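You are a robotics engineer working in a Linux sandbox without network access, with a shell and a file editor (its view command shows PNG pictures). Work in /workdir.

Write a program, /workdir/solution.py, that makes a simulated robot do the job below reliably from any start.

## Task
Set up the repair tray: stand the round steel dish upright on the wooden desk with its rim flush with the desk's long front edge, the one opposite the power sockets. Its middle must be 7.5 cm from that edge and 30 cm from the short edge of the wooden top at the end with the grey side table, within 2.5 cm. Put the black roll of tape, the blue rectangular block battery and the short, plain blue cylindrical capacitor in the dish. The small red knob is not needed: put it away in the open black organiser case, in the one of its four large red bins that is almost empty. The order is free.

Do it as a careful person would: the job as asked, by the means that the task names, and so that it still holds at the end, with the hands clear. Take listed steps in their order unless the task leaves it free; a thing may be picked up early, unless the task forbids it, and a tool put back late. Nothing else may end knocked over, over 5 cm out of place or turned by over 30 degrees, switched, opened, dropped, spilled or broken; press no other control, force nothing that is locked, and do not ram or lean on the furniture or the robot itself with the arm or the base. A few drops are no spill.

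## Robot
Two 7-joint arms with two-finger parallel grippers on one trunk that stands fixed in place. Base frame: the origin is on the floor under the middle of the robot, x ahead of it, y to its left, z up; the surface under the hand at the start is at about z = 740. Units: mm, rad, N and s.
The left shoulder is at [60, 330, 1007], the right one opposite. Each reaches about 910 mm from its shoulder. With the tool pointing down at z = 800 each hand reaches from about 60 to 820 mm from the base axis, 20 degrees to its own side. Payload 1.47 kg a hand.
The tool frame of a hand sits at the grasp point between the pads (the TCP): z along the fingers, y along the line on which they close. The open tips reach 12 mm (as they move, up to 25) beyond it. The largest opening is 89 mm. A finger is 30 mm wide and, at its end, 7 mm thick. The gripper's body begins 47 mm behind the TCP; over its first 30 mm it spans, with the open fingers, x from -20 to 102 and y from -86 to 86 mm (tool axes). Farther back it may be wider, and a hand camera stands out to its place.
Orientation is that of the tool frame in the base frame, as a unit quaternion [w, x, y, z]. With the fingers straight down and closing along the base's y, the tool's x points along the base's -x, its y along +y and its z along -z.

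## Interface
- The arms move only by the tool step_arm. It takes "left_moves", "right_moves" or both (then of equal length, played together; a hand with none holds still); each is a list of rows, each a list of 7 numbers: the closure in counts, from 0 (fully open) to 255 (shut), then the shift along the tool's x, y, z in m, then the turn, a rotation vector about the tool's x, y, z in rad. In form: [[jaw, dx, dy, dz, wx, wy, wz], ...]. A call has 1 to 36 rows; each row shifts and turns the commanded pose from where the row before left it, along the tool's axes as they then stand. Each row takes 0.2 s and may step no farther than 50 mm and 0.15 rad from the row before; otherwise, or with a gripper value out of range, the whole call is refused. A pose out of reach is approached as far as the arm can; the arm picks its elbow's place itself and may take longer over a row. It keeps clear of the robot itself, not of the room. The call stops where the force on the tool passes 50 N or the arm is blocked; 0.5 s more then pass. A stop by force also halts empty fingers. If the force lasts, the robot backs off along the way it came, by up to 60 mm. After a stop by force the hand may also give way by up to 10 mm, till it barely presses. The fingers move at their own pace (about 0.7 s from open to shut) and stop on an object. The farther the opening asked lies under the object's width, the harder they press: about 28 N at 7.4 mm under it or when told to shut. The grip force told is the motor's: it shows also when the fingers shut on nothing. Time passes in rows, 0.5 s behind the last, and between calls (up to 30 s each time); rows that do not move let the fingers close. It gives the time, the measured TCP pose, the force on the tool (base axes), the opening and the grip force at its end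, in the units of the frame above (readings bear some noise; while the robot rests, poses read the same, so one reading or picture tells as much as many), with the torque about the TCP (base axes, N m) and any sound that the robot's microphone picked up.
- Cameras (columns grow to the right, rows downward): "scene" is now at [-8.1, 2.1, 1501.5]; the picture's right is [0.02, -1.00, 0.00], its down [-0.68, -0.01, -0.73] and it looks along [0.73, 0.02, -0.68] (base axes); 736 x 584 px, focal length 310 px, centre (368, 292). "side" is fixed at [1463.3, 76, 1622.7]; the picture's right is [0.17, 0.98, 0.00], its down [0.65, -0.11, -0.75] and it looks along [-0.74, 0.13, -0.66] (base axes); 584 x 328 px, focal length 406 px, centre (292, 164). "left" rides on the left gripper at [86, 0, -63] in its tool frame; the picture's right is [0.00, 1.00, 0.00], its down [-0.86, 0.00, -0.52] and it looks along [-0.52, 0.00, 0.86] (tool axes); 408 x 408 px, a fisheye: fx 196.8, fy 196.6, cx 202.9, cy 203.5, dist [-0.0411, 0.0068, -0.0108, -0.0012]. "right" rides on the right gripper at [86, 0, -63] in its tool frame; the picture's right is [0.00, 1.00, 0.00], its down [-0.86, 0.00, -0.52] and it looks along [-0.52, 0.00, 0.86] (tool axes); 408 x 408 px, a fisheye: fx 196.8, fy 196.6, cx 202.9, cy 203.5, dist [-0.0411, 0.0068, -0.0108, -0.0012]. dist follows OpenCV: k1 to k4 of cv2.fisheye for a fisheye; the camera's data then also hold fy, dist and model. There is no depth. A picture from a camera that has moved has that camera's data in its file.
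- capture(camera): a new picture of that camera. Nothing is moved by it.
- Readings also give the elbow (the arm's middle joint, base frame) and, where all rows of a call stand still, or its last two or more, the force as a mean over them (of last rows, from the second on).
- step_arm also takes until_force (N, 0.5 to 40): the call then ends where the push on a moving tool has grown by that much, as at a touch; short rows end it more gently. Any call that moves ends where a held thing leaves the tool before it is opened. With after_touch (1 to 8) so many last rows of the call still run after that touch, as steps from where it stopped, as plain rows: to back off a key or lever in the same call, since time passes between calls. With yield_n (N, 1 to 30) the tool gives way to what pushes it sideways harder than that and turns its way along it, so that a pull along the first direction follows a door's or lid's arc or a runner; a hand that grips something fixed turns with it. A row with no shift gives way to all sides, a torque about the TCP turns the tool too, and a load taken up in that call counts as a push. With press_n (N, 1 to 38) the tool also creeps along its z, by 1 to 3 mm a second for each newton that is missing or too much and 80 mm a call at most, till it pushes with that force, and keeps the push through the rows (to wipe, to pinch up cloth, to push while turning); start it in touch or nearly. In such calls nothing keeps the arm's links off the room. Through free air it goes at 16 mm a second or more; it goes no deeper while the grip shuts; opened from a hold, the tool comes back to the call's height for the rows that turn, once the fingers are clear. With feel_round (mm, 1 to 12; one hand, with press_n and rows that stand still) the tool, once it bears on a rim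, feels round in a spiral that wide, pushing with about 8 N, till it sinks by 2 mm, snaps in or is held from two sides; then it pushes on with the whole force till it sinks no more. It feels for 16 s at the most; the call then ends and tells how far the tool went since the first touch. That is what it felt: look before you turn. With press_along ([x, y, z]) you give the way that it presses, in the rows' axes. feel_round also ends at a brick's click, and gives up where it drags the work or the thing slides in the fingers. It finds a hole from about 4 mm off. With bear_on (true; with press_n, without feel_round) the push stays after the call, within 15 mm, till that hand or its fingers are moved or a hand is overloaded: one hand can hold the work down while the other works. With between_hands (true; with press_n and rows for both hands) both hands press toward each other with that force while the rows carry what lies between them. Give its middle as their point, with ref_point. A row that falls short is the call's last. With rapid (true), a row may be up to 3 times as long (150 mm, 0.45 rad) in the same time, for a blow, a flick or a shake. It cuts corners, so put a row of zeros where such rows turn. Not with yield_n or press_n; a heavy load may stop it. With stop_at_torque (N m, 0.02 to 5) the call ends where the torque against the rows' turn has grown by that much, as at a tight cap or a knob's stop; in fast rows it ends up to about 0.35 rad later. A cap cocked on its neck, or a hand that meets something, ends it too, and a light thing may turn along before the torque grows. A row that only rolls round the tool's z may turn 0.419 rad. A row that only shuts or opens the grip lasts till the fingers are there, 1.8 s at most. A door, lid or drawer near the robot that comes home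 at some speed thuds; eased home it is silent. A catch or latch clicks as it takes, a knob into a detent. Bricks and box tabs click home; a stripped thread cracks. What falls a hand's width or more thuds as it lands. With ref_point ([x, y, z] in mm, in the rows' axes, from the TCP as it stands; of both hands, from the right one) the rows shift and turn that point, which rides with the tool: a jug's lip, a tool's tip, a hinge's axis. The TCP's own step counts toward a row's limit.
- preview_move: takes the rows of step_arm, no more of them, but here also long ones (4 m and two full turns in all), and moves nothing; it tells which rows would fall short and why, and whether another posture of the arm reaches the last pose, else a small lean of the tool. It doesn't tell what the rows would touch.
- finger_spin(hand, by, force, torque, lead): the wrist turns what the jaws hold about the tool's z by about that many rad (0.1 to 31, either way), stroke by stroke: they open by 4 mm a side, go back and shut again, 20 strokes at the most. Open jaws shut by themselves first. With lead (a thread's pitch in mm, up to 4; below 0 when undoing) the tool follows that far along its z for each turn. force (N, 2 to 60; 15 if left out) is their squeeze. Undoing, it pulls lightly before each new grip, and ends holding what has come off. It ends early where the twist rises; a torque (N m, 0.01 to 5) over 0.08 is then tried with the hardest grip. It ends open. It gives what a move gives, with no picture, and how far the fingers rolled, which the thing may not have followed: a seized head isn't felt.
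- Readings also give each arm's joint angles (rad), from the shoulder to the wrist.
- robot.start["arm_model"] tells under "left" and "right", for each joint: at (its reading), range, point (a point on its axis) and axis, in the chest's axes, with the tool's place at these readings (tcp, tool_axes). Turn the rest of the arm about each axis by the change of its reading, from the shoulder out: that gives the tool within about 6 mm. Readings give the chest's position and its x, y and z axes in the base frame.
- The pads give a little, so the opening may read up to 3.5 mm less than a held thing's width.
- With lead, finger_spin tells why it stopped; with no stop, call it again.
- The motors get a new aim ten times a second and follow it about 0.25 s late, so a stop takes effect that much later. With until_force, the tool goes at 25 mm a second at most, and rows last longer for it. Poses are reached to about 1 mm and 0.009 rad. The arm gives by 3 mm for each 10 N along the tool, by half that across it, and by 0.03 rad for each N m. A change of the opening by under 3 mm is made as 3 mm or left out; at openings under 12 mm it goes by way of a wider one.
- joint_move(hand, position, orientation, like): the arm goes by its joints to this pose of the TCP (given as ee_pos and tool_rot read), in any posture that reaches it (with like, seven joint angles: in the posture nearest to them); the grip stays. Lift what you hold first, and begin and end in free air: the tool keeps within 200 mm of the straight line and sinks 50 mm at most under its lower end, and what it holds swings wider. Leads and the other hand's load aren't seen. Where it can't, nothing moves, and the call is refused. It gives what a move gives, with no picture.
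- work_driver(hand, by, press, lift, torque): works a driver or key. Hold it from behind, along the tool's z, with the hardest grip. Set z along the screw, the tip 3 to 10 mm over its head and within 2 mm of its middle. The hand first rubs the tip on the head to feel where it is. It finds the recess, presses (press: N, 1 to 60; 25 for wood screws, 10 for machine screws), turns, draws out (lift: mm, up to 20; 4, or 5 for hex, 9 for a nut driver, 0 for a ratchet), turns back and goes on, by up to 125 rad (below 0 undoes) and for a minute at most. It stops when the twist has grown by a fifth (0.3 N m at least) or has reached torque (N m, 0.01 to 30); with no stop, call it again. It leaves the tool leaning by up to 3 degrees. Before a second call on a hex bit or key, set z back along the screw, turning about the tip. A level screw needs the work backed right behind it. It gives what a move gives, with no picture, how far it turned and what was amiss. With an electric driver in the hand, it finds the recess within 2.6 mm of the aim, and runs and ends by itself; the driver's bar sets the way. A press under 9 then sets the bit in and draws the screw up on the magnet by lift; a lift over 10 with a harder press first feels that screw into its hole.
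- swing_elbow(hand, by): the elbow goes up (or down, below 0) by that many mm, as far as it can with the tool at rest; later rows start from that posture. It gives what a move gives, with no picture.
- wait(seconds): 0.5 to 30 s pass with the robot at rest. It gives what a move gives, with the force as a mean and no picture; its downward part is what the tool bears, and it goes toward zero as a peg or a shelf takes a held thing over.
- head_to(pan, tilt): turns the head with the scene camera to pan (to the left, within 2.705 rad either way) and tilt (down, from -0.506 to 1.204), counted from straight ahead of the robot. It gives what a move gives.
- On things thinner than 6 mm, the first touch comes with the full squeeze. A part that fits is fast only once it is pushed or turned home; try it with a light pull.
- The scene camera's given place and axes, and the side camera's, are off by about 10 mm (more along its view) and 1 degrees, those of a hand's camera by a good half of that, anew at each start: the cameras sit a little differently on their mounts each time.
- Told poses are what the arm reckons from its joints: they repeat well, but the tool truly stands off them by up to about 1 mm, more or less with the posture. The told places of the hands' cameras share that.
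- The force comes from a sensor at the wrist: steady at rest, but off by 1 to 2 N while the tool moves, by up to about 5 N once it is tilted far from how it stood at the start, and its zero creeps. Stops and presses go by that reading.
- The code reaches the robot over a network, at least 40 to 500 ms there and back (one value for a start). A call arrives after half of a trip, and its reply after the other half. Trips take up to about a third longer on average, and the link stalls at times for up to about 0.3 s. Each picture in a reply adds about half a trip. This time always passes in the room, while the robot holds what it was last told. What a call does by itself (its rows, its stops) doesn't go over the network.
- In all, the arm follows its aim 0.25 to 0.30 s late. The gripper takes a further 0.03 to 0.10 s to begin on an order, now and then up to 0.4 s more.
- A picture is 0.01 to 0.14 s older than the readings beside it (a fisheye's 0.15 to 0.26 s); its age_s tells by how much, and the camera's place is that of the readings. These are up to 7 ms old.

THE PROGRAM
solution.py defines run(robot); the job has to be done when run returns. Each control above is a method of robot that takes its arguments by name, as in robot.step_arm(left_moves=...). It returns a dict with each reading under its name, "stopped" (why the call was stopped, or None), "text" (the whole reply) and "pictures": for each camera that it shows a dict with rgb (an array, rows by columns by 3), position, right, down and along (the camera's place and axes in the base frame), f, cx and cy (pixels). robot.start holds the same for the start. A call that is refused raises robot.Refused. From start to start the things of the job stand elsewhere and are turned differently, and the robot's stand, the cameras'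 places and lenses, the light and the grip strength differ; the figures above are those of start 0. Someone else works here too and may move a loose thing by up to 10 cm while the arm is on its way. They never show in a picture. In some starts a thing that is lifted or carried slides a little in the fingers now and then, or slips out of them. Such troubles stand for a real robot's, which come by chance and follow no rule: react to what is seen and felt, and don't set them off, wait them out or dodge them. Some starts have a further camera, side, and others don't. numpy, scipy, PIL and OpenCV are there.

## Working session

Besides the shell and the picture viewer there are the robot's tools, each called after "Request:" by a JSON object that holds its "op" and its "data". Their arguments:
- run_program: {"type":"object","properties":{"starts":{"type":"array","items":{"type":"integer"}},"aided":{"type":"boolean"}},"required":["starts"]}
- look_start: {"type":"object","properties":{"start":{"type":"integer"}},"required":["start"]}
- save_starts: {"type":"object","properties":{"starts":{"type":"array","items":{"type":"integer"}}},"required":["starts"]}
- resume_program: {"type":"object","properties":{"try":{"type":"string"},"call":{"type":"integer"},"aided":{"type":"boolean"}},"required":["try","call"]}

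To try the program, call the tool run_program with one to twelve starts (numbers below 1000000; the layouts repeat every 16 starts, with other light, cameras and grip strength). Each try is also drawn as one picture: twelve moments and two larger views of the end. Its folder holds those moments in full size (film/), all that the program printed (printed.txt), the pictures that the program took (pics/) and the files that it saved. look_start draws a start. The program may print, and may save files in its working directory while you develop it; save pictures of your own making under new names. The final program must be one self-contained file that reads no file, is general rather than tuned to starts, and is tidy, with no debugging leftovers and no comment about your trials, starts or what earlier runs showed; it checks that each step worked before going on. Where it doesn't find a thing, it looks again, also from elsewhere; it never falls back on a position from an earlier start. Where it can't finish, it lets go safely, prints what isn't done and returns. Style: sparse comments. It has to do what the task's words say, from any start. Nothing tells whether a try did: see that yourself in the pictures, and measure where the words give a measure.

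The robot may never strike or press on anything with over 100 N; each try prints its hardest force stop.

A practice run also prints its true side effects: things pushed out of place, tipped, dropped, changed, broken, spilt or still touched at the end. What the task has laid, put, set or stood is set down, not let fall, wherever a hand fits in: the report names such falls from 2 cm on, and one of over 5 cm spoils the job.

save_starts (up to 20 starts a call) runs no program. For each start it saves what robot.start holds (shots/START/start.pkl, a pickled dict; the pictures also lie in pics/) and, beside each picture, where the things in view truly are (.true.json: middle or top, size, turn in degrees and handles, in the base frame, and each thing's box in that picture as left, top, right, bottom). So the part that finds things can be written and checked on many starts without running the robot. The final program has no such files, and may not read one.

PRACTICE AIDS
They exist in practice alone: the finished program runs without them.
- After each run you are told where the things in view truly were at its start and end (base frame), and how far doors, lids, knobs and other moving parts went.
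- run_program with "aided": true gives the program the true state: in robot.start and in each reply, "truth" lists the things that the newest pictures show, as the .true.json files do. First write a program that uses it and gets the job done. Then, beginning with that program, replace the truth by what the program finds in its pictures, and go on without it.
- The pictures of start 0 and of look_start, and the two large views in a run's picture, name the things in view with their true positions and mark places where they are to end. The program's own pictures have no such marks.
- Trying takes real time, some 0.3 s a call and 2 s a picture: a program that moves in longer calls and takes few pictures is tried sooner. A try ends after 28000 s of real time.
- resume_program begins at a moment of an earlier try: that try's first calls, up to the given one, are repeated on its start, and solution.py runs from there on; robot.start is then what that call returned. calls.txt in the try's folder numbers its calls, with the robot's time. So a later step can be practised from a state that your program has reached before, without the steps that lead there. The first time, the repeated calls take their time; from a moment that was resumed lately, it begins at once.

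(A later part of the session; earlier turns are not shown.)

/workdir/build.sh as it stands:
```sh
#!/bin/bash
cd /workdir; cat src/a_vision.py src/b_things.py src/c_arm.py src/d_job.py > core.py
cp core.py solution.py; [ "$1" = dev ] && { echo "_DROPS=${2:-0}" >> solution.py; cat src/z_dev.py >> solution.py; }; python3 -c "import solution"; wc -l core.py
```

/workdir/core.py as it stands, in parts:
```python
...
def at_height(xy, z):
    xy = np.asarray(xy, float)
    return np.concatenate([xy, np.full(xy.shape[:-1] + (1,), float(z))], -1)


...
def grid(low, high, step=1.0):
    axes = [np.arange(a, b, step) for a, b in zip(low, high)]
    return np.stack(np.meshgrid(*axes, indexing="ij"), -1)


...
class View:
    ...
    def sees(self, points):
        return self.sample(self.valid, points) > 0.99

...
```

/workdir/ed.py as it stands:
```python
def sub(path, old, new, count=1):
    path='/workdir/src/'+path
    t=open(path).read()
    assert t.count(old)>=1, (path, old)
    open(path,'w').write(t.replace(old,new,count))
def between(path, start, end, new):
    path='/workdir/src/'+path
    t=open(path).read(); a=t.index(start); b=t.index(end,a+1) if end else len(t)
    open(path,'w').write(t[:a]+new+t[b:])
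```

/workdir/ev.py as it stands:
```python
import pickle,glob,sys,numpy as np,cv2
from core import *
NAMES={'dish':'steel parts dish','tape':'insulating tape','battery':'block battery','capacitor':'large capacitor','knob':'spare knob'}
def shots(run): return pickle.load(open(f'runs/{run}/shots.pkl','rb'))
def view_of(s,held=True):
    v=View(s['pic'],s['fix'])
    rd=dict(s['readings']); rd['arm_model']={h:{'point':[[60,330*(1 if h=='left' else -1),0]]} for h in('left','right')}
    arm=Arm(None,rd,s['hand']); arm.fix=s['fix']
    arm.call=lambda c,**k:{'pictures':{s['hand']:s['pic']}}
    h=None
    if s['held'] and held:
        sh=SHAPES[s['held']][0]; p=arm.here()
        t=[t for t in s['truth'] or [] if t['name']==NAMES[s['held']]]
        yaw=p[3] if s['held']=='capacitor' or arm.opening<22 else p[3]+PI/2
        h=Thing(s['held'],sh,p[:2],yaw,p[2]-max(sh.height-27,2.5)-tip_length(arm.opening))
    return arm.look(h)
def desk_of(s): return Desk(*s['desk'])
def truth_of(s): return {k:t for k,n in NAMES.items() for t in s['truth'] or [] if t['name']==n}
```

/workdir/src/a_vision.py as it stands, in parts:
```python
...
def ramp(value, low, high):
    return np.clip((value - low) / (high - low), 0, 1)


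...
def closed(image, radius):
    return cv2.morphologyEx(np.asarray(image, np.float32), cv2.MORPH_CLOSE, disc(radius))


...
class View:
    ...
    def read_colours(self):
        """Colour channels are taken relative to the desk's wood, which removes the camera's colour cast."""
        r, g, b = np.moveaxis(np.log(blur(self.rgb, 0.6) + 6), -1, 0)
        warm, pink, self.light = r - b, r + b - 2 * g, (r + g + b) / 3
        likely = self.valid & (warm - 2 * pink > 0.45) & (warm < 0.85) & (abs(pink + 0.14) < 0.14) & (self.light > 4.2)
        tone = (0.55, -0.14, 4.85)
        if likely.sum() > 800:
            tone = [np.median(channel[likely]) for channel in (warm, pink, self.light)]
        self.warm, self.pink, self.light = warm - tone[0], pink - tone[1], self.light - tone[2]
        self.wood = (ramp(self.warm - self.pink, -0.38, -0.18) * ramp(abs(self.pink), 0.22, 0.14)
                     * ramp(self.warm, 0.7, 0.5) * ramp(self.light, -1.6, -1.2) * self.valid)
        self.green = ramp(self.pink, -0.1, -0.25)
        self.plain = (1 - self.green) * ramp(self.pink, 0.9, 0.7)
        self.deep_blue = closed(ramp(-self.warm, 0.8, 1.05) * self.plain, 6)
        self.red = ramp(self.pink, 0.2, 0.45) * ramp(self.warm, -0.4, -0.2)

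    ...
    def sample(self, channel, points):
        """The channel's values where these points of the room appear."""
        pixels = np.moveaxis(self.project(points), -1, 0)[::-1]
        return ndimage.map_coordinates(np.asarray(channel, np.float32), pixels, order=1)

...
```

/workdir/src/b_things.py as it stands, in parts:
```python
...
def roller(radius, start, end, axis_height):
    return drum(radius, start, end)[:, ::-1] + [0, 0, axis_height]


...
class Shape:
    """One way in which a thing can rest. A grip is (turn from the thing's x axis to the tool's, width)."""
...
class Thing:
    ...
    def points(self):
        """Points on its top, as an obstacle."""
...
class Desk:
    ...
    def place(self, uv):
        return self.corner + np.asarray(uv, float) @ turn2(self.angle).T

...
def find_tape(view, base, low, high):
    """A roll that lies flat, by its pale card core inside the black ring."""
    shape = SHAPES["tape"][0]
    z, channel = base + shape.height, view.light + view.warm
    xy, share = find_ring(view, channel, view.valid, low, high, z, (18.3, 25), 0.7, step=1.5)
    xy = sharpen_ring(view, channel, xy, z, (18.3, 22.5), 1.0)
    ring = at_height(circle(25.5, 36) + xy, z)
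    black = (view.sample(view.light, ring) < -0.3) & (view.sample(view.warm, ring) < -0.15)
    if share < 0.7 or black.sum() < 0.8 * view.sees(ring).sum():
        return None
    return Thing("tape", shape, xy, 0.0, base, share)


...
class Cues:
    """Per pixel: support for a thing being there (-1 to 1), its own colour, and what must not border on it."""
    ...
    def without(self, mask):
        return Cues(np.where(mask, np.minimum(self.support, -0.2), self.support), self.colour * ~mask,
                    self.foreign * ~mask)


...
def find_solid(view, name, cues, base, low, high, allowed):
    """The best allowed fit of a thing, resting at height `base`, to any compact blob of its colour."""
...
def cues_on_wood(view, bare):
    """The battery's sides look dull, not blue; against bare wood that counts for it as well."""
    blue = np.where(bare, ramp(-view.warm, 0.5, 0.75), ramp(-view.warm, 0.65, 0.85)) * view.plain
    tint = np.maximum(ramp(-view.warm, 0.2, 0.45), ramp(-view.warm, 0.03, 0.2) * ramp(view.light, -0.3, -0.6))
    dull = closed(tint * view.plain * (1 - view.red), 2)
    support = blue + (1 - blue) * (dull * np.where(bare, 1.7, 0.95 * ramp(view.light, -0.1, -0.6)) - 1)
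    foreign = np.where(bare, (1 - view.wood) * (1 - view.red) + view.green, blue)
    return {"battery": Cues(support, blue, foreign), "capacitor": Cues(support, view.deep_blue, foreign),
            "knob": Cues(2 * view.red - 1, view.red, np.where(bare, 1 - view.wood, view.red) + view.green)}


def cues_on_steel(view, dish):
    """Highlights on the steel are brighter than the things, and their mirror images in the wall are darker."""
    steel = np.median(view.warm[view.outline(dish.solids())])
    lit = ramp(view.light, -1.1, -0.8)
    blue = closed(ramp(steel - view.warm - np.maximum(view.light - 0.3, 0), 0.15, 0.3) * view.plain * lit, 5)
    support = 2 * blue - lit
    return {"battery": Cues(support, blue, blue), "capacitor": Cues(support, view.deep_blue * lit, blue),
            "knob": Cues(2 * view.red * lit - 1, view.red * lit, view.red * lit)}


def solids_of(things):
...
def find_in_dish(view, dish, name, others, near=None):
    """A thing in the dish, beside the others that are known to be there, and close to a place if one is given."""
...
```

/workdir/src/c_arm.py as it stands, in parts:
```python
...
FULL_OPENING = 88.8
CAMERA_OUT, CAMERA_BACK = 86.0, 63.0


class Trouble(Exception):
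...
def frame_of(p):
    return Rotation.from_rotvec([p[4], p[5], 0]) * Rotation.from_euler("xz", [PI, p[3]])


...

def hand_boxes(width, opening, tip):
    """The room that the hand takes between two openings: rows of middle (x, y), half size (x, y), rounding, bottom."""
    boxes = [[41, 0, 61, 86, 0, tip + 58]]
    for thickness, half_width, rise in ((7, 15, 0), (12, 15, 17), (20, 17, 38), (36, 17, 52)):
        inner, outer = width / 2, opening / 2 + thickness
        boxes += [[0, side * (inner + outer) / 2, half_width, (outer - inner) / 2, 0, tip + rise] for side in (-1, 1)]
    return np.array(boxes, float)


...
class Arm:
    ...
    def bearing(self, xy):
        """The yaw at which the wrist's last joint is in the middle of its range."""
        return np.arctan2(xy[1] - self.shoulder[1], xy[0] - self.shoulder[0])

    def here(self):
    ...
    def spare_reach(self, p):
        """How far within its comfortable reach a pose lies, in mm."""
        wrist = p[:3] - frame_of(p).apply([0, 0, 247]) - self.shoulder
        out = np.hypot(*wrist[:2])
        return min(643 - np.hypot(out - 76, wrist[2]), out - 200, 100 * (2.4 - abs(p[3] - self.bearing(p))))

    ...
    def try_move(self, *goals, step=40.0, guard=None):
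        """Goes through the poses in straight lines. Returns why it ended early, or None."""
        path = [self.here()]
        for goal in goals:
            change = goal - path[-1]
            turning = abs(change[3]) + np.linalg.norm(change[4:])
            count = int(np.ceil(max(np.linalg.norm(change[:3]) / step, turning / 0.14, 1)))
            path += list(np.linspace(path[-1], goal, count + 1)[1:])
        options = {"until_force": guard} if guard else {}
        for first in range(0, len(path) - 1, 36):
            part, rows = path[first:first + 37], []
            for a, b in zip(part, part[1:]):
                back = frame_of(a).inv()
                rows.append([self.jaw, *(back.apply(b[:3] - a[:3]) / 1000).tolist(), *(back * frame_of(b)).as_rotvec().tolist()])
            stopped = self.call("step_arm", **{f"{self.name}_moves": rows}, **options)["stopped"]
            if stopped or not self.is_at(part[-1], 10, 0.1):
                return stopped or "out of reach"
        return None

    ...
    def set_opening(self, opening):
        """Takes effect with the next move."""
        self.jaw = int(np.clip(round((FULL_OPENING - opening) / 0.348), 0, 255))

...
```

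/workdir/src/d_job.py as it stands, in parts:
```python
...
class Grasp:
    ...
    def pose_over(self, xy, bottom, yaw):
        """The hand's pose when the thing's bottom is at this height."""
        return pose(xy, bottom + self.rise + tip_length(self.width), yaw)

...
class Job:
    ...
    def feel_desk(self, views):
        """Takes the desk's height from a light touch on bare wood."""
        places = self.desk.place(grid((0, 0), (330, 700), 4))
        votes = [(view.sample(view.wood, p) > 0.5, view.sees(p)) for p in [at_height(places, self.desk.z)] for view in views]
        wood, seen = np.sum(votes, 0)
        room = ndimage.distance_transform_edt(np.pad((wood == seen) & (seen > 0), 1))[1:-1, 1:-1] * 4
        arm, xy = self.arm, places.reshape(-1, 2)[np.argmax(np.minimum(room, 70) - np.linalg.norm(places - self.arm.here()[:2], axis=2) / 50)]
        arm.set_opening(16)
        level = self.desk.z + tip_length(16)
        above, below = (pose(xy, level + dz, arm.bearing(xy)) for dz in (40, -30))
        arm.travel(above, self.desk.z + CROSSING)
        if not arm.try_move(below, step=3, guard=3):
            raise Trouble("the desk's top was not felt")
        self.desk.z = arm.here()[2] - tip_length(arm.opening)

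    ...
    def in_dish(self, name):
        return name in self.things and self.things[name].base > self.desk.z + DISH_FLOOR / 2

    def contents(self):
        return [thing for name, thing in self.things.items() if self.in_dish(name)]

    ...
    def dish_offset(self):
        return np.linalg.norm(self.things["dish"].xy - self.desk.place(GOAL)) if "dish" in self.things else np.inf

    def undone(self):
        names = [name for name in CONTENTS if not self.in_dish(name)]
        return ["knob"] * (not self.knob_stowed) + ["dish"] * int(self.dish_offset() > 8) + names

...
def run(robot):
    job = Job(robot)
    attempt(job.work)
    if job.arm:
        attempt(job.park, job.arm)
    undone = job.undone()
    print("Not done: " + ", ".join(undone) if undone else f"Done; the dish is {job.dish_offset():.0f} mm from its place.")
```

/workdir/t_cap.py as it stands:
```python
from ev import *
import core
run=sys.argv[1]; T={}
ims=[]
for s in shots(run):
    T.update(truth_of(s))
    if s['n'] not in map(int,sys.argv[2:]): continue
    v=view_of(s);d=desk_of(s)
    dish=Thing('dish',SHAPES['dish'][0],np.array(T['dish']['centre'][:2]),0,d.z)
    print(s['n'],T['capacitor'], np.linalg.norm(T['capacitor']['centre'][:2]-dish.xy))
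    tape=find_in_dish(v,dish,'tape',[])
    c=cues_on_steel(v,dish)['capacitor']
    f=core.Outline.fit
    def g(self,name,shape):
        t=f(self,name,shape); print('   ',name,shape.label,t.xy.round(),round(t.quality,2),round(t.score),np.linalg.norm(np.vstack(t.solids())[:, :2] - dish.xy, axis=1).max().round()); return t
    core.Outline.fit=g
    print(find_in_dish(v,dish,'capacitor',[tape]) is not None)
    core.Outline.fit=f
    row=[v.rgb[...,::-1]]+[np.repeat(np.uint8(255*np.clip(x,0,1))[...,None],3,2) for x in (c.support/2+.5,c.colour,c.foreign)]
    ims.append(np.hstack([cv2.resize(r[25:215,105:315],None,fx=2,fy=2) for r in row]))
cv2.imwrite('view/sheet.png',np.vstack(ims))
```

View /workdir/view/sheet.png

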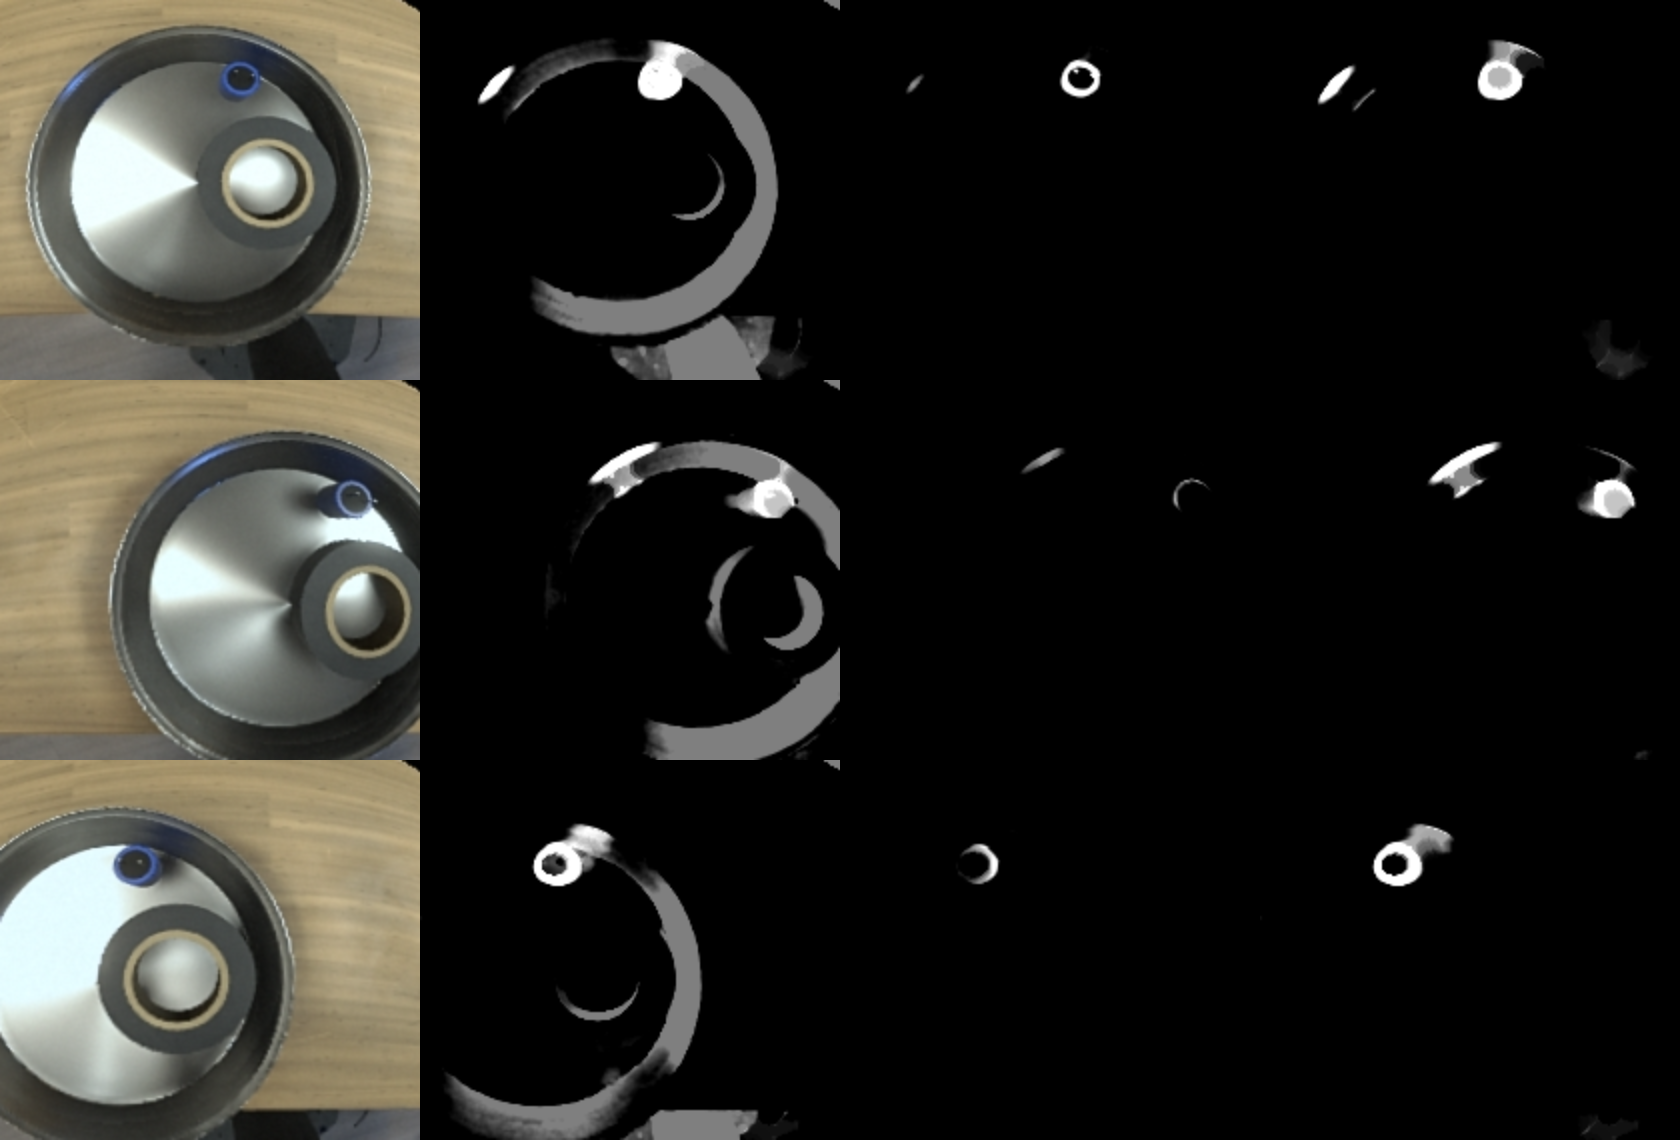

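```bash
cd /workdir; python3 - <<'E'
from ed import *
sub('a_vision.py','self.deep_blue = closed(ramp(-self.warm, 0.8, 1.05) * self.plain, 6)','self.deep_blue = ramp(-self.warm, 0.8, 1.05) * self.plain')
sub('b_things.py','''    return {"battery": Cues(support, blue, foreign), "capacitor": Cues(support, view.deep_blue, foreign),
''','''    return {"battery": Cues(support, blue, foreign),
            "capacitor": Cues(support, closed(view.deep_blue, 7), foreign),
''')
sub('b_things.py','''    blue = closed(ramp(steel - view.warm - np.maximum(view.light - 0.3, 0), 0.15, 0.3) * view.plain * lit, 5)
    support = 2 * blue - lit
    return {"battery": Cues(support, blue, blue), "capacitor": Cues(support, view.deep_blue * lit, blue),
''','''    blue = closed(ramp(steel - view.warm - np.maximum(view.light - 0.3, 0), 0.15, 0.3) * view.plain * lit, 5)
    deep_blue = closed(view.deep_blue * lit, 7)
    support = 2 * np.maximum(blue, deep_blue) - lit
    return {"battery": Cues(support, blue, blue),
            "capacitor": Cues(support, deep_blue, blue),
''')
sub('b_things.py','''    black = (view.sample(view.light, ring) < -0.3) & (view.sample(view.warm, ring) < -0.15)
''','''    black = view.sample((view.light < -0.3) & (view.warm < -0.15) & (view.green < 0.5), ring) > 0.5
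''')
E
./build.sh; python3 t_cap.py 010_start19 111 132 135;  export OMP_NUM_THREADS=1; python3 t_all.py 007 008 009 010
```

```text
1318 core.py
111 {'name': 'large capacitor', 'centre': [475.0, 186.0, 773.0], 'size': [16.0, 38.0, 16.0], 'yaw': -102.0, 'tilt': 90, 'foot_top_z': [754.0, 792.0]} 51.86520991955976
    capacitor lying [483. 184.] 0.96 856 74.0
    capacitor standing [478. 187.] 0.9 406 63.0
True
132 {'name': 'large capacitor', 'centre': [475.0, 186.0, 773.0], 'size': [16.0, 38.0, 16.0], 'yaw': -102.0, 'tilt': 90, 'foot_top_z': [754.0, 792.0]} 51.86520991955976
False
135 {'name': 'large capacitor', 'centre': [475.0, 186.0, 773.0], 'size': [16.0, 38.0, 16.0], 'yaw': -102.0, 'tilt': 90, 'foot_top_z': [754.0, 792.0]} 51.86520991955976
False
007_start0 {'n': 38, 'in': 7} #143 IN batt(standing) q0.82 e10
007_start1 {'n': 71, 'in': 15} #31 MISS batt; #36 MISS tape; #62 MISS batt; #66 MISS tape; #127 MISS batt; #133 LOW capa 0.68
007_start2 {'n': 40, 'in': 8} 
008_start3 {'n': 36, 'in': 6} #91 capa(standing) q0.74 e1 d135
008_start4 {'n': 32, 'in': 7} 
008_start5 {'n': 33, 'in': 7} #106 IN batt(standing) q0.89 e9; #125 IN batt(standing) q0.92 e9
008_start6 {'n': 36, 'in': 6} 
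008_start7 {'n': 34, 'in': 7} 
008_start8 {'n': 32, 'in': 6} #70 batt(on edge) q0.83 e14 d156
009_start10 {'n': 33, 'in': 7} 
009_start11 {'n': 33, 'in': 7} 
009_start12 {'n': 32, 'in': 7} 
009_start13 {'n': 30, 'in': 7} 
009_start14 {'n': 33, 'in': 7} 
009_start15 {'n': 36, 'in': 7} 
009_start9 {'n': 34, 'in': 7} #68 LOW capa 0.68
010_start16 {'n': 72, 'in': 18} #111 capa(standing) q0.54 e0 d206; #111 LOW batt 0.70; #111 LOW capa 0.54; #117 LOW batt 0.63; #138 capa(standing) q0.82 e2 d81; #144 LOW batt 0.61; #159 LOW capa 0.53
010_start17 {'n': 111, 'in': 10} #155 LOW capa 0.59
010_start18 {'n': 71, 'in': 10} #34 batt(on edge) q0.58 e248 d173; #34 LOW batt 0.58; #90 LOW capa 0.54
010_start19 {'n': 78, 'in': 30} #55 capa(lying) q0.52 e64 d152; #55 LOW capa 0.52; #93 batt(flat) q0.83 e16 d239; #93 capa(standing) q0.59 e9 d279; #93 LOW capa 0.59; #126 batt(flat) q0.85 e16 d238; #132 IN capacitor missed; #132 IN FALSE battery q0.56; #135 IN capacitor missed; #168 batt(flat) q0.85 e16 d237; #174 IN capacitor missed; #210 batt(flat) q0.86 e16 d237; #216 IN capacitor missed; #216 IN FALSE battery q0.53; #219 IN capacitor missed
```

```bash
cd /workdir; grep -n "stow_knob" -A34 runs/010_start17/log.txt | head -90 | cut -c1-200; ls runs/010_start17 runs/010_start17/film
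```

```text
29:> stow_knob []
30-  #32 69.8s r 746,-244,939 y2.29 o88.8 F[0.1, 0.3, 0.2] 
31-  #34 pic
32-  find_bin (array([ 739.9, -260.5]), -0.0, 0.96)
33-  #35 75.2s r 391,18,812 y0.81 o88.8 F[0.5, 0.3, 0.1] 
34-  #37 pic
35-  find_on_desk capa@422,88,741 q0.97 e1.1/0deg | knob@391,18,741 q0.96 e1.1
36-  #38 78.8s r 391,18,813 y0.81 o48.7 F[0.2, 0.6, 0.0] 
37-  #39 81.3s r 391,18,771 y0.81 o48.7 F[0.0, 0.3, 0.3] 
38-  #40 83.0s r 392,18,771 y0.81 o19.5 F[0.2, 0.3, 0.6] 
39-  pick right knob w20 o48 room32.7
40-  #41 88.1s r 730,-260,835 y-0.00 o0.0 F[0.4, 0.4, -0.1] stopped in row 22 (right hand): the held thing left the tool; the commanded pose is now th [knob 710,-200,790 t45]
41:! stow_knob right arm: stopped in row 22 (right hand): the held thing left the tool; the commanded pose is now the measured one
42-> let_go []
43-  #42 89.6s r 730,-260,834 y-0.00 o16.0 F[0.0, 0.1, 0.1] 
44-  #43 91.5s r 729,-261,856 y-0.00 o16.0 F[0.2, 0.4, -0.3] 
45-> survey []
46-  #44 94.7s r 512,120,968 y0.00 o88.8 F[0.2, 0.7, 0.1] 
47-  #46 pic
48-  find_on_desk dish@511,348,741 q0.91 e1.9 | tape@481,208,741 q0.81 e0.1 | batt@547,39,741 q0.89 e0.5/4deg | capa@423,88,741 q0.92 e0.8/1deg
49-  #47 98.5s r 434,10,888 y0.00 o88.8 F[0.8, -0.1, -0.2] 
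50-  #49 pic
51-  find_on_desk tape@480,208,741 q0.88 e0.5 | batt@547,38,741 q0.91 e0.5/1deg | capa@423,87,741 q0.97 e0.9/1deg
52-  #50 102.9s r 459,219,889 y0.80 o88.8 F[0.3, 0.4, 0.0] 
53-  #52 pic
54-  find_on_desk dish@509,348,741 q0.89 e2.7 | tape@481,208,741 q0.86 e0.2 | batt@547,39,741 q0.88 e1.3/-15deg | capa@423,88,741 q0.92 e1.0/2deg
55-  #53 111.1s r 350,-550,997 y-0.05 o88.8 F[0.0, 0.8, 0.0] 
56-  #54 115.5s l 664,73,890 y0.00 o88.8 F[-0.1, 0.0, -0.1] 
57-  #56 pic
58-  find_on_desk dish@513,348,741 q0.74 e3.3 | batt@548,37,741 q0.88 e1.0/-33deg
59-  #57 121.5s l 435,509,889 y0.00 o88.8 F[0.2, 0.2, -0.3] 
60-  #59 pic
61-  find_on_desk dish@508,350,741 q0.83 e1.6
62-  #60 126.3s l 663,351,907 y0.00 o88.8 F[0.6, 0.3, -0.1] 
63-  #62 pic
64-  find_on_desk dish@512,350,741 q0.93 e1.7 | tape@762,613,741 q0.74 e493.0
65-  #63 131.2s l 446,349,878 y0.00 o88.8 F[-0.1, 0.0, -0.3] 
66-  #65 pic
67-  find_in_dish None
68-  #66 133.8s l 460,391,858 y0.00 o88.8 F[0.1, 0.2, -0.3] 
69-  #68 pic
70-  find_in_dish None
71-  #69 136.4s l 458,310,858 y-0.00 o88.8 F[0.1, 0.4, -0.2] 
72-  #71 pic
73-  find_in_dish None
74-> put_in_dish ['tape']
75-  #72 140.4s l 481,208,820 y-0.98 o88.8 F[0.4, 0.4, -0.3] 
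runs/010_start17:
calls.txt
film
film.png
log.txt
pics
printed.txt
shots.pkl
solution.py

runs/010_start17/film:
00_0s.png
01_25s.png
02_44s.png
03_70s.png
04_95s.png
05_131s.png
06_158s.png
07_195s.png
08_243s.png
09_303s.png
10_357s.png
11_424s.png
```

```bash
cd /workdir; python3 - <<'E'
from ev import *
ims=[]
for run,ns in (('010_start17',[34]),('010_start18',None),('010_start19',None)):
    S=[s for s in shots(run) if 'stow_knob' in s['who'] and 'pick' not in s['who']]
    for s in S[:2]:
        im=cv2.resize(s['pic']['rgb'][...,::-1].copy(),(816,816),interpolation=cv2.INTER_CUBIC); cv2.putText(im,f"{run} {s['n']}",(5,20),0,0.7,(0,255,255),2); ims.append(im)
print(len(ims))
cv2.imwrite('view/sheet.png',np.vstack([np.hstack([ims[0],ims[3]]),np.hstack([ims[1],ims[2]])]))
E
```

```text
5
```

View /workdir/view/sheet.png

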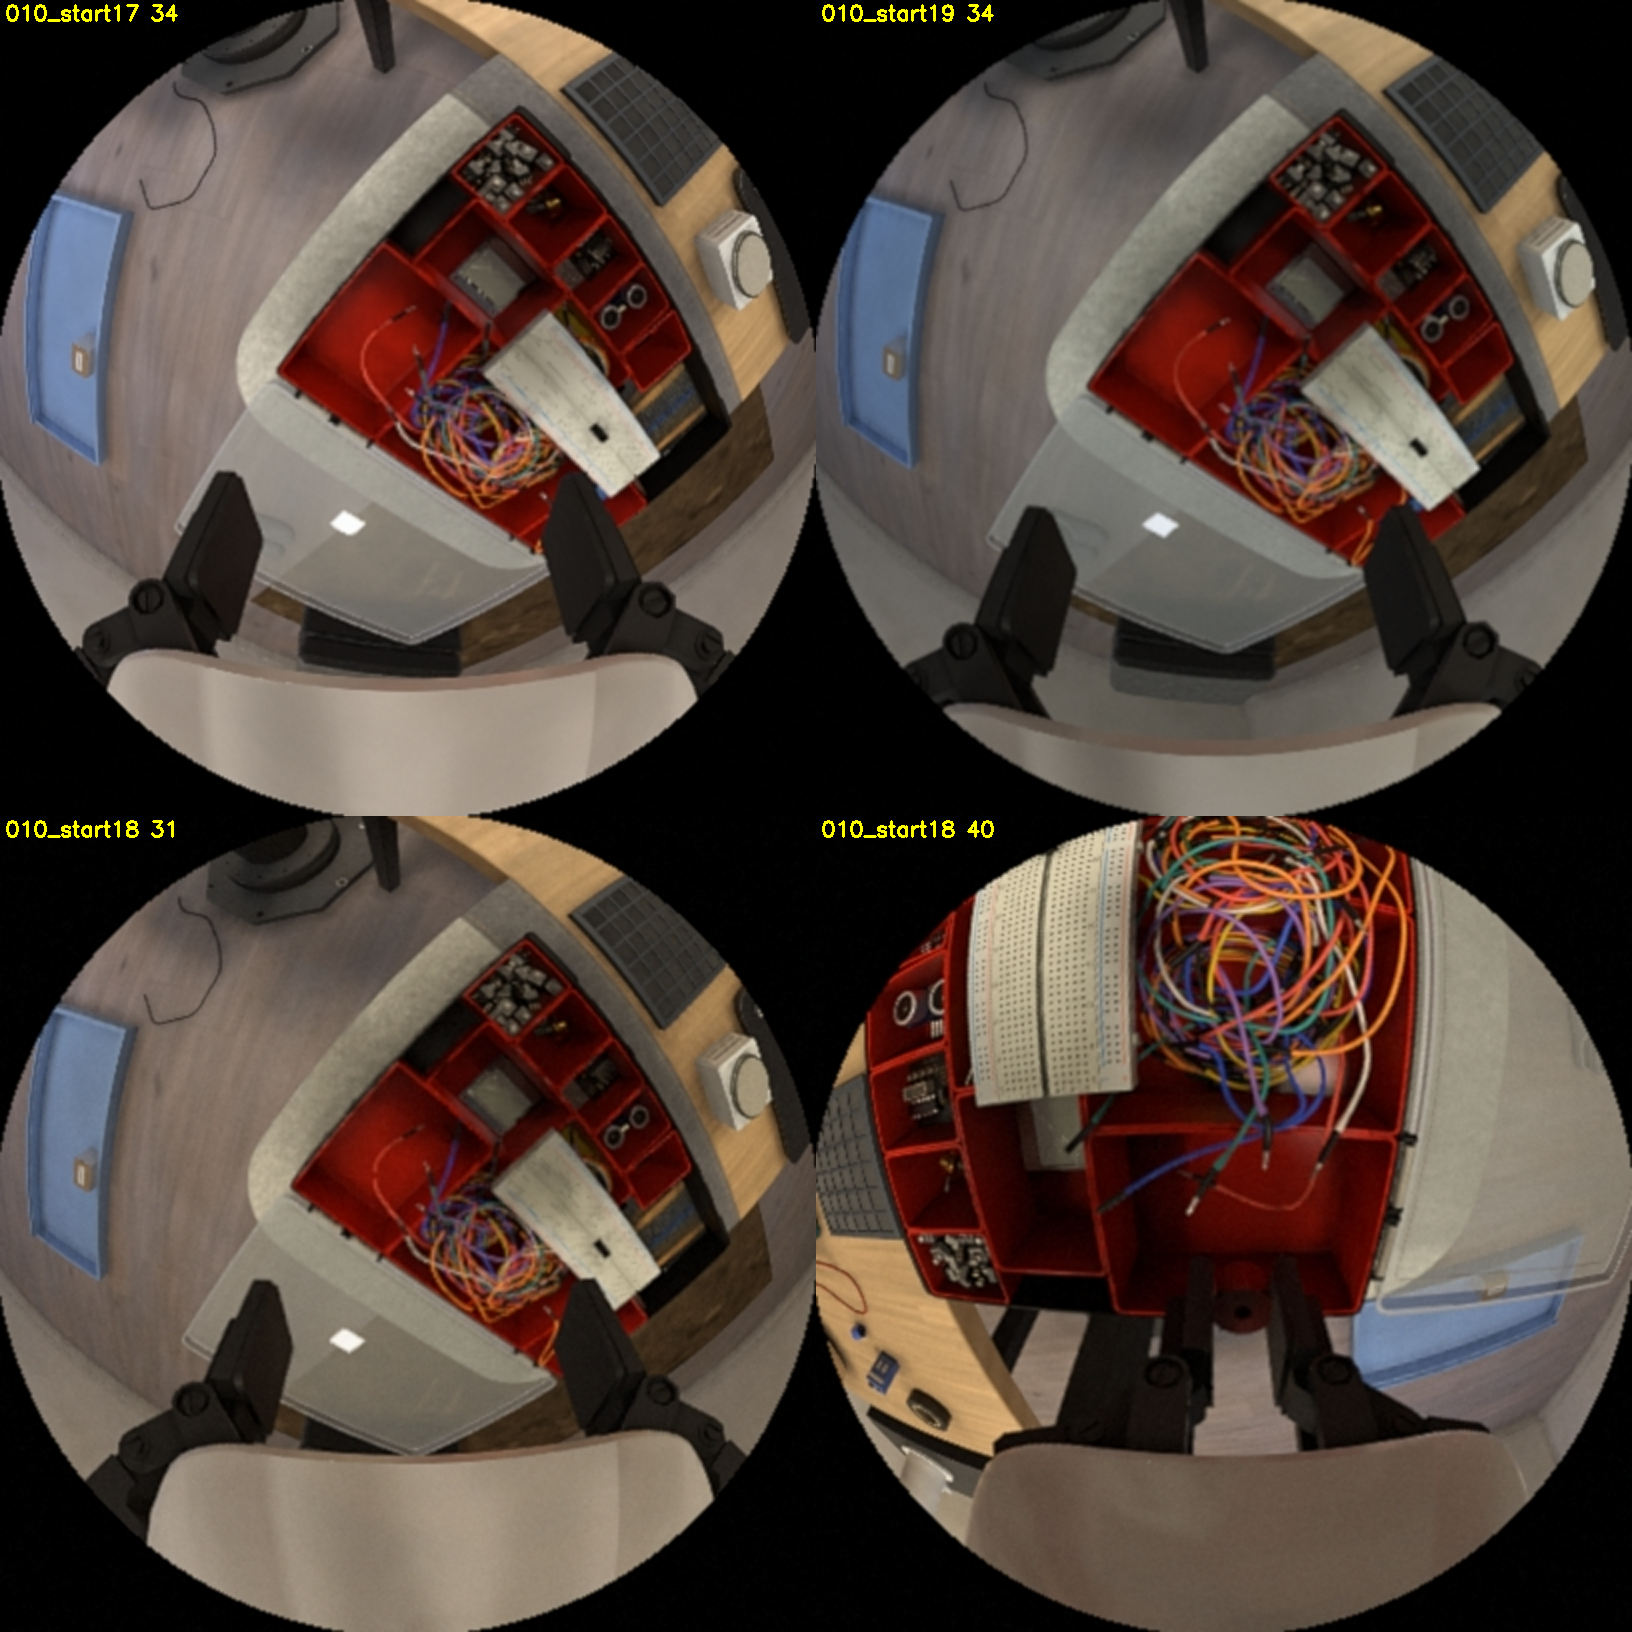

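```bash
cd /workdir; awk 'length>120{print FILENAME": "FNR": "length": "$0}' src/[a-d]*.py; grep -c "held thing left" runs/*/log.txt | grep -v ":0"; grep -h -B3 "held thing left" runs/00[2-9]*/log.txt | cut -c1-170
```

```text
src/b_things.py: 48: 122:              Shape("lying", (roller(7.5, -8.5, 5.5, 8.5), roller(10, 5.5, 8.5, 10)), (10, 10), 20, ((0, 20),), odds=0.9)],
src/b_things.py: 326: 131:     return find_solid(view, name, cues_on_steel(view, dish)[name].without(elsewhere), floor, dish.xy - 100, dish.xy + 100, allowed)
src/c_arm.py: 109: 129:                 rows.append([self.jaw, *(back.apply(b[:3] - a[:3]) / 1000).tolist(), *(back * frame_of(b)).as_rotvec().tolist()])
src/c_arm.py: 142: 127:                    for profile in (((-2, -2), (9, -2), (15, 17), (15, 45), (-2, 45)), ((-2, 36), (21, 36), (45, 62), (-2, 62)))
src/d_job.py: 127: 125:         votes = [(view.sample(view.wood, p) > 0.5, view.sees(p)) for p in [at_height(places, self.desk.z)] for view in views]
src/d_job.py: 130: 142:         arm, xy = self.arm, places.reshape(-1, 2)[np.argmax(np.minimum(room, 70) - np.linalg.norm(places - self.arm.here()[:2], axis=2) / 50)]
src/d_job.py: 206: 124:                 seen = None if self.in_dish(thing.name) else find_in_dish(view, dish, thing.name, self.contents(), thing.xy)
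src/d_job.py: 400: 126:         reach = [min(arm.spare_reach(grasp.pose_over(xy, self.desk.z + 60, arm.bearing(xy))) for arm in arms) for xy in spots]
src/d_job.py: 401: 122:         merit = np.minimum(room, grasp.width / 2 + 45) + np.minimum(reach, 30) - np.linalg.norm(spots - near, axis=1) / 20
src/d_job.py: 610: 122:     print("Not done: " + ", ".join(undone) if undone else f"Done; the dish is {job.dish_offset():.0f} mm from its place.")
runs/005_start0/log.txt:2
runs/010_start17/log.txt:4
  #62 124.8s l 546,228,763 y-0.73 o60.8 F[-0.1, -0.6, 0.1] 
  pick left tape w62 o88.8 room14.1
  plan_in_dish ('16,-14', np.float64(-0.78))
  #63 127.5s l 526,335,817 y-0.77 o17.6 F[0.3, -0.4, 0.4] stopped in row 6 (left hand): the held thing left the tool; the commanded pose is now the  [tape 525,324,763 t0]
! put_in_dish left arm: stopped in row 6 (left hand): the held thing left the tool; the commanded pose is now the measured one
```

```bash
cd /workdir; python3 - <<'E'
from ed import *
sub('b_things.py','''             Shape("lying", (roller(7.5, -8.5, 5.5, 8.5), roller(10, 5.5, 8.5, 10)), (10, 10), 20, ((0, 20),), odds=0.9)],
''','''             Shape("lying", (roller(7.5, -8.5, 5.5, 8.5), roller(10, 5.5, 8.5, 10)), (10, 10), 20, ((0, 20),),
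                   odds=0.9)],
''')
sub('b_things.py','''    return find_solid(view, name, cues_on_steel(view, dish)[name].without(elsewhere), floor, dish.xy - 100, dish.xy + 100, allowed)
''','''    cues = cues_on_steel(view, dish)[name].without(elsewhere)
    return find_solid(view, name, cues, floor, dish.xy - 100, dish.xy + 100, allowed)
''')
sub('c_arm.py','''            part, rows = path[first:first + 37], []
            for a, b in zip(part, part[1:]):
                back = frame_of(a).inv()
                rows.append([self.jaw, *(back.apply(b[:3] - a[:3]) / 1000).tolist(), *(back * frame_of(b)).as_rotvec().tolist()])
''','''            part = path[first:first + 37]
            rows = [[self.jaw, *row_between(a, b)] for a, b in zip(part, part[1:])]
''')
sub('c_arm.py','''def hand_boxes(''','''def row_between(a, b):
    back = frame_of(a).inv()
    return np.r_[back.apply(b[:3] - a[:3]) / 1000, (back * frame_of(b)).as_rotvec()].tolist()


def hand_boxes(''')
sub('c_arm.py','''                   for profile in (((-2, -2), (9, -2), (15, 17), (15, 45), (-2, 45)), ((-2, 36), (21, 36), (45, 62), (-2, 62)))
                   for side in (-1, 1)]
''','''                   for profile in FINGER_PROFILES for side in (-1, 1)]
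''')
sub('c_arm.py','''CAMERA_OUT, CAMERA_BACK = 86.0, 63.0
''','''CAMERA_OUT, CAMERA_BACK = 86.0, 63.0
FINGER_PROFILES = (((-2, -2), (9, -2), (15, 17), (15, 45), (-2, 45)), ((-2, 36), (21, 36), (45, 62), (-2, 62)))
''')
between('d_job.py','''        places = self.desk.place(grid((0, 0), (330, 700), 4))
''','''        arm.set_opening(16)
''','''        arm, points = self.arm, at_height(self.desk.place(grid((0, 0), (330, 700), 4)), self.desk.z)
        wood = np.sum([view.sample(view.wood, points) > 0.5 for view in views], 0)
        seen = np.sum([view.sees(points) for view in views], 0)
        room = ndimage.distance_transform_edt(np.pad((wood == seen) & (seen > 0), 1))[1:-1, 1:-1] * 4
        merit = np.minimum(room, 70) - np.linalg.norm(points[..., :2] - arm.here()[:2], axis=2) / 50
        xy = points.reshape(-1, 3)[merit.argmax(), :2]
''')
sub('d_job.py','''                seen = None if self.in_dish(thing.name) else find_in_dish(view, dish, thing.name, self.contents(), thing.xy)
''','''                seen = not self.in_dish(thing.name) and find_in_dish(view, dish, thing.name, self.contents(), thing.xy)
''')
sub('d_job.py','''        reach = [min(arm.spare_reach(grasp.pose_over(xy, self.desk.z + 60, arm.bearing(xy))) for arm in arms) for xy in spots]
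        merit = np.minimum(room, grasp.width / 2 + 45) + np.minimum(reach, 30) - np.linalg.norm(spots - near, axis=1) / 20
        return spots[merit.argmax()]
''','''        reach = np.min([[arm.spare_reach(grasp.pose_over(xy, self.desk.z + 60, arm.bearing(xy))) for xy in spots]
                        for arm in arms], axis=0)
        way = np.linalg.norm(spots - near, axis=1)
        return spots[np.argmax(np.minimum(room, grasp.width / 2 + 45) + np.minimum(reach, 30) - way / 20)]
''')
sub('d_job.py','''    undone = job.undone()
    print("Not done: " + ", ".join(undone) if undone else f"Done; the dish is {job.dish_offset():.0f} mm from its place.")
''','''    if job.undone():
        print("Not done:", ", ".join(job.undone()))
    else:
        print(f"Done; the dish is {job.dish_offset():.0f} mm from its place.")
''')
E
cat ed.py; sed -n 122,140p src/d_job.py; ./build.sh dev 0; awk 'length>120{print FILENAME": "FNR": "length}' src/[a-d]*.py
```

```text
def sub(path, old, new, count=1):
    path='/workdir/src/'+path
    t=open(path).read()
    assert t.count(old)>=1, (path, old)
    open(path,'w').write(t.replace(old,new,count))
def between(path, start, end, new):
    path='/workdir/src/'+path
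    t=open(path).read(); a=t.index(start); b=t.index(end,a+1) if end else len(t)
    open(path,'w').write(t[:a]+new+t[b:])
        raise Trouble(f"the {arm.name} camera could not be calibrated")

    def feel_desk(self, views):
        """Takes the desk's height from a light touch on bare wood."""
        arm, points = self.arm, at_height(self.desk.place(grid((0, 0), (330, 700), 4)), self.desk.z)
        wood = np.sum([view.sample(view.wood, points) > 0.5 for view in views], 0)
        seen = np.sum([view.sees(points) for view in views], 0)
        room = ndimage.distance_transform_edt(np.pad((wood == seen) & (seen > 0), 1))[1:-1, 1:-1] * 4
        merit = np.minimum(room, 70) - np.linalg.norm(points[..., :2] - arm.here()[:2], axis=2) / 50
        xy = points.reshape(-1, 3)[merit.argmax(), :2]
        arm.set_opening(16)
        level = self.desk.z + tip_length(16)
        above, below = (pose(xy, level + dz, arm.bearing(xy)) for dz in (40, -30))
        arm.travel(above, self.desk.z + CROSSING)
        if not arm.try_move(below, step=3, guard=3):
            raise Trouble("the desk's top was not felt")
        self.desk.z = arm.here()[2] - tip_length(arm.opening)

    def bounds(self, area):
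1327 core.py
```

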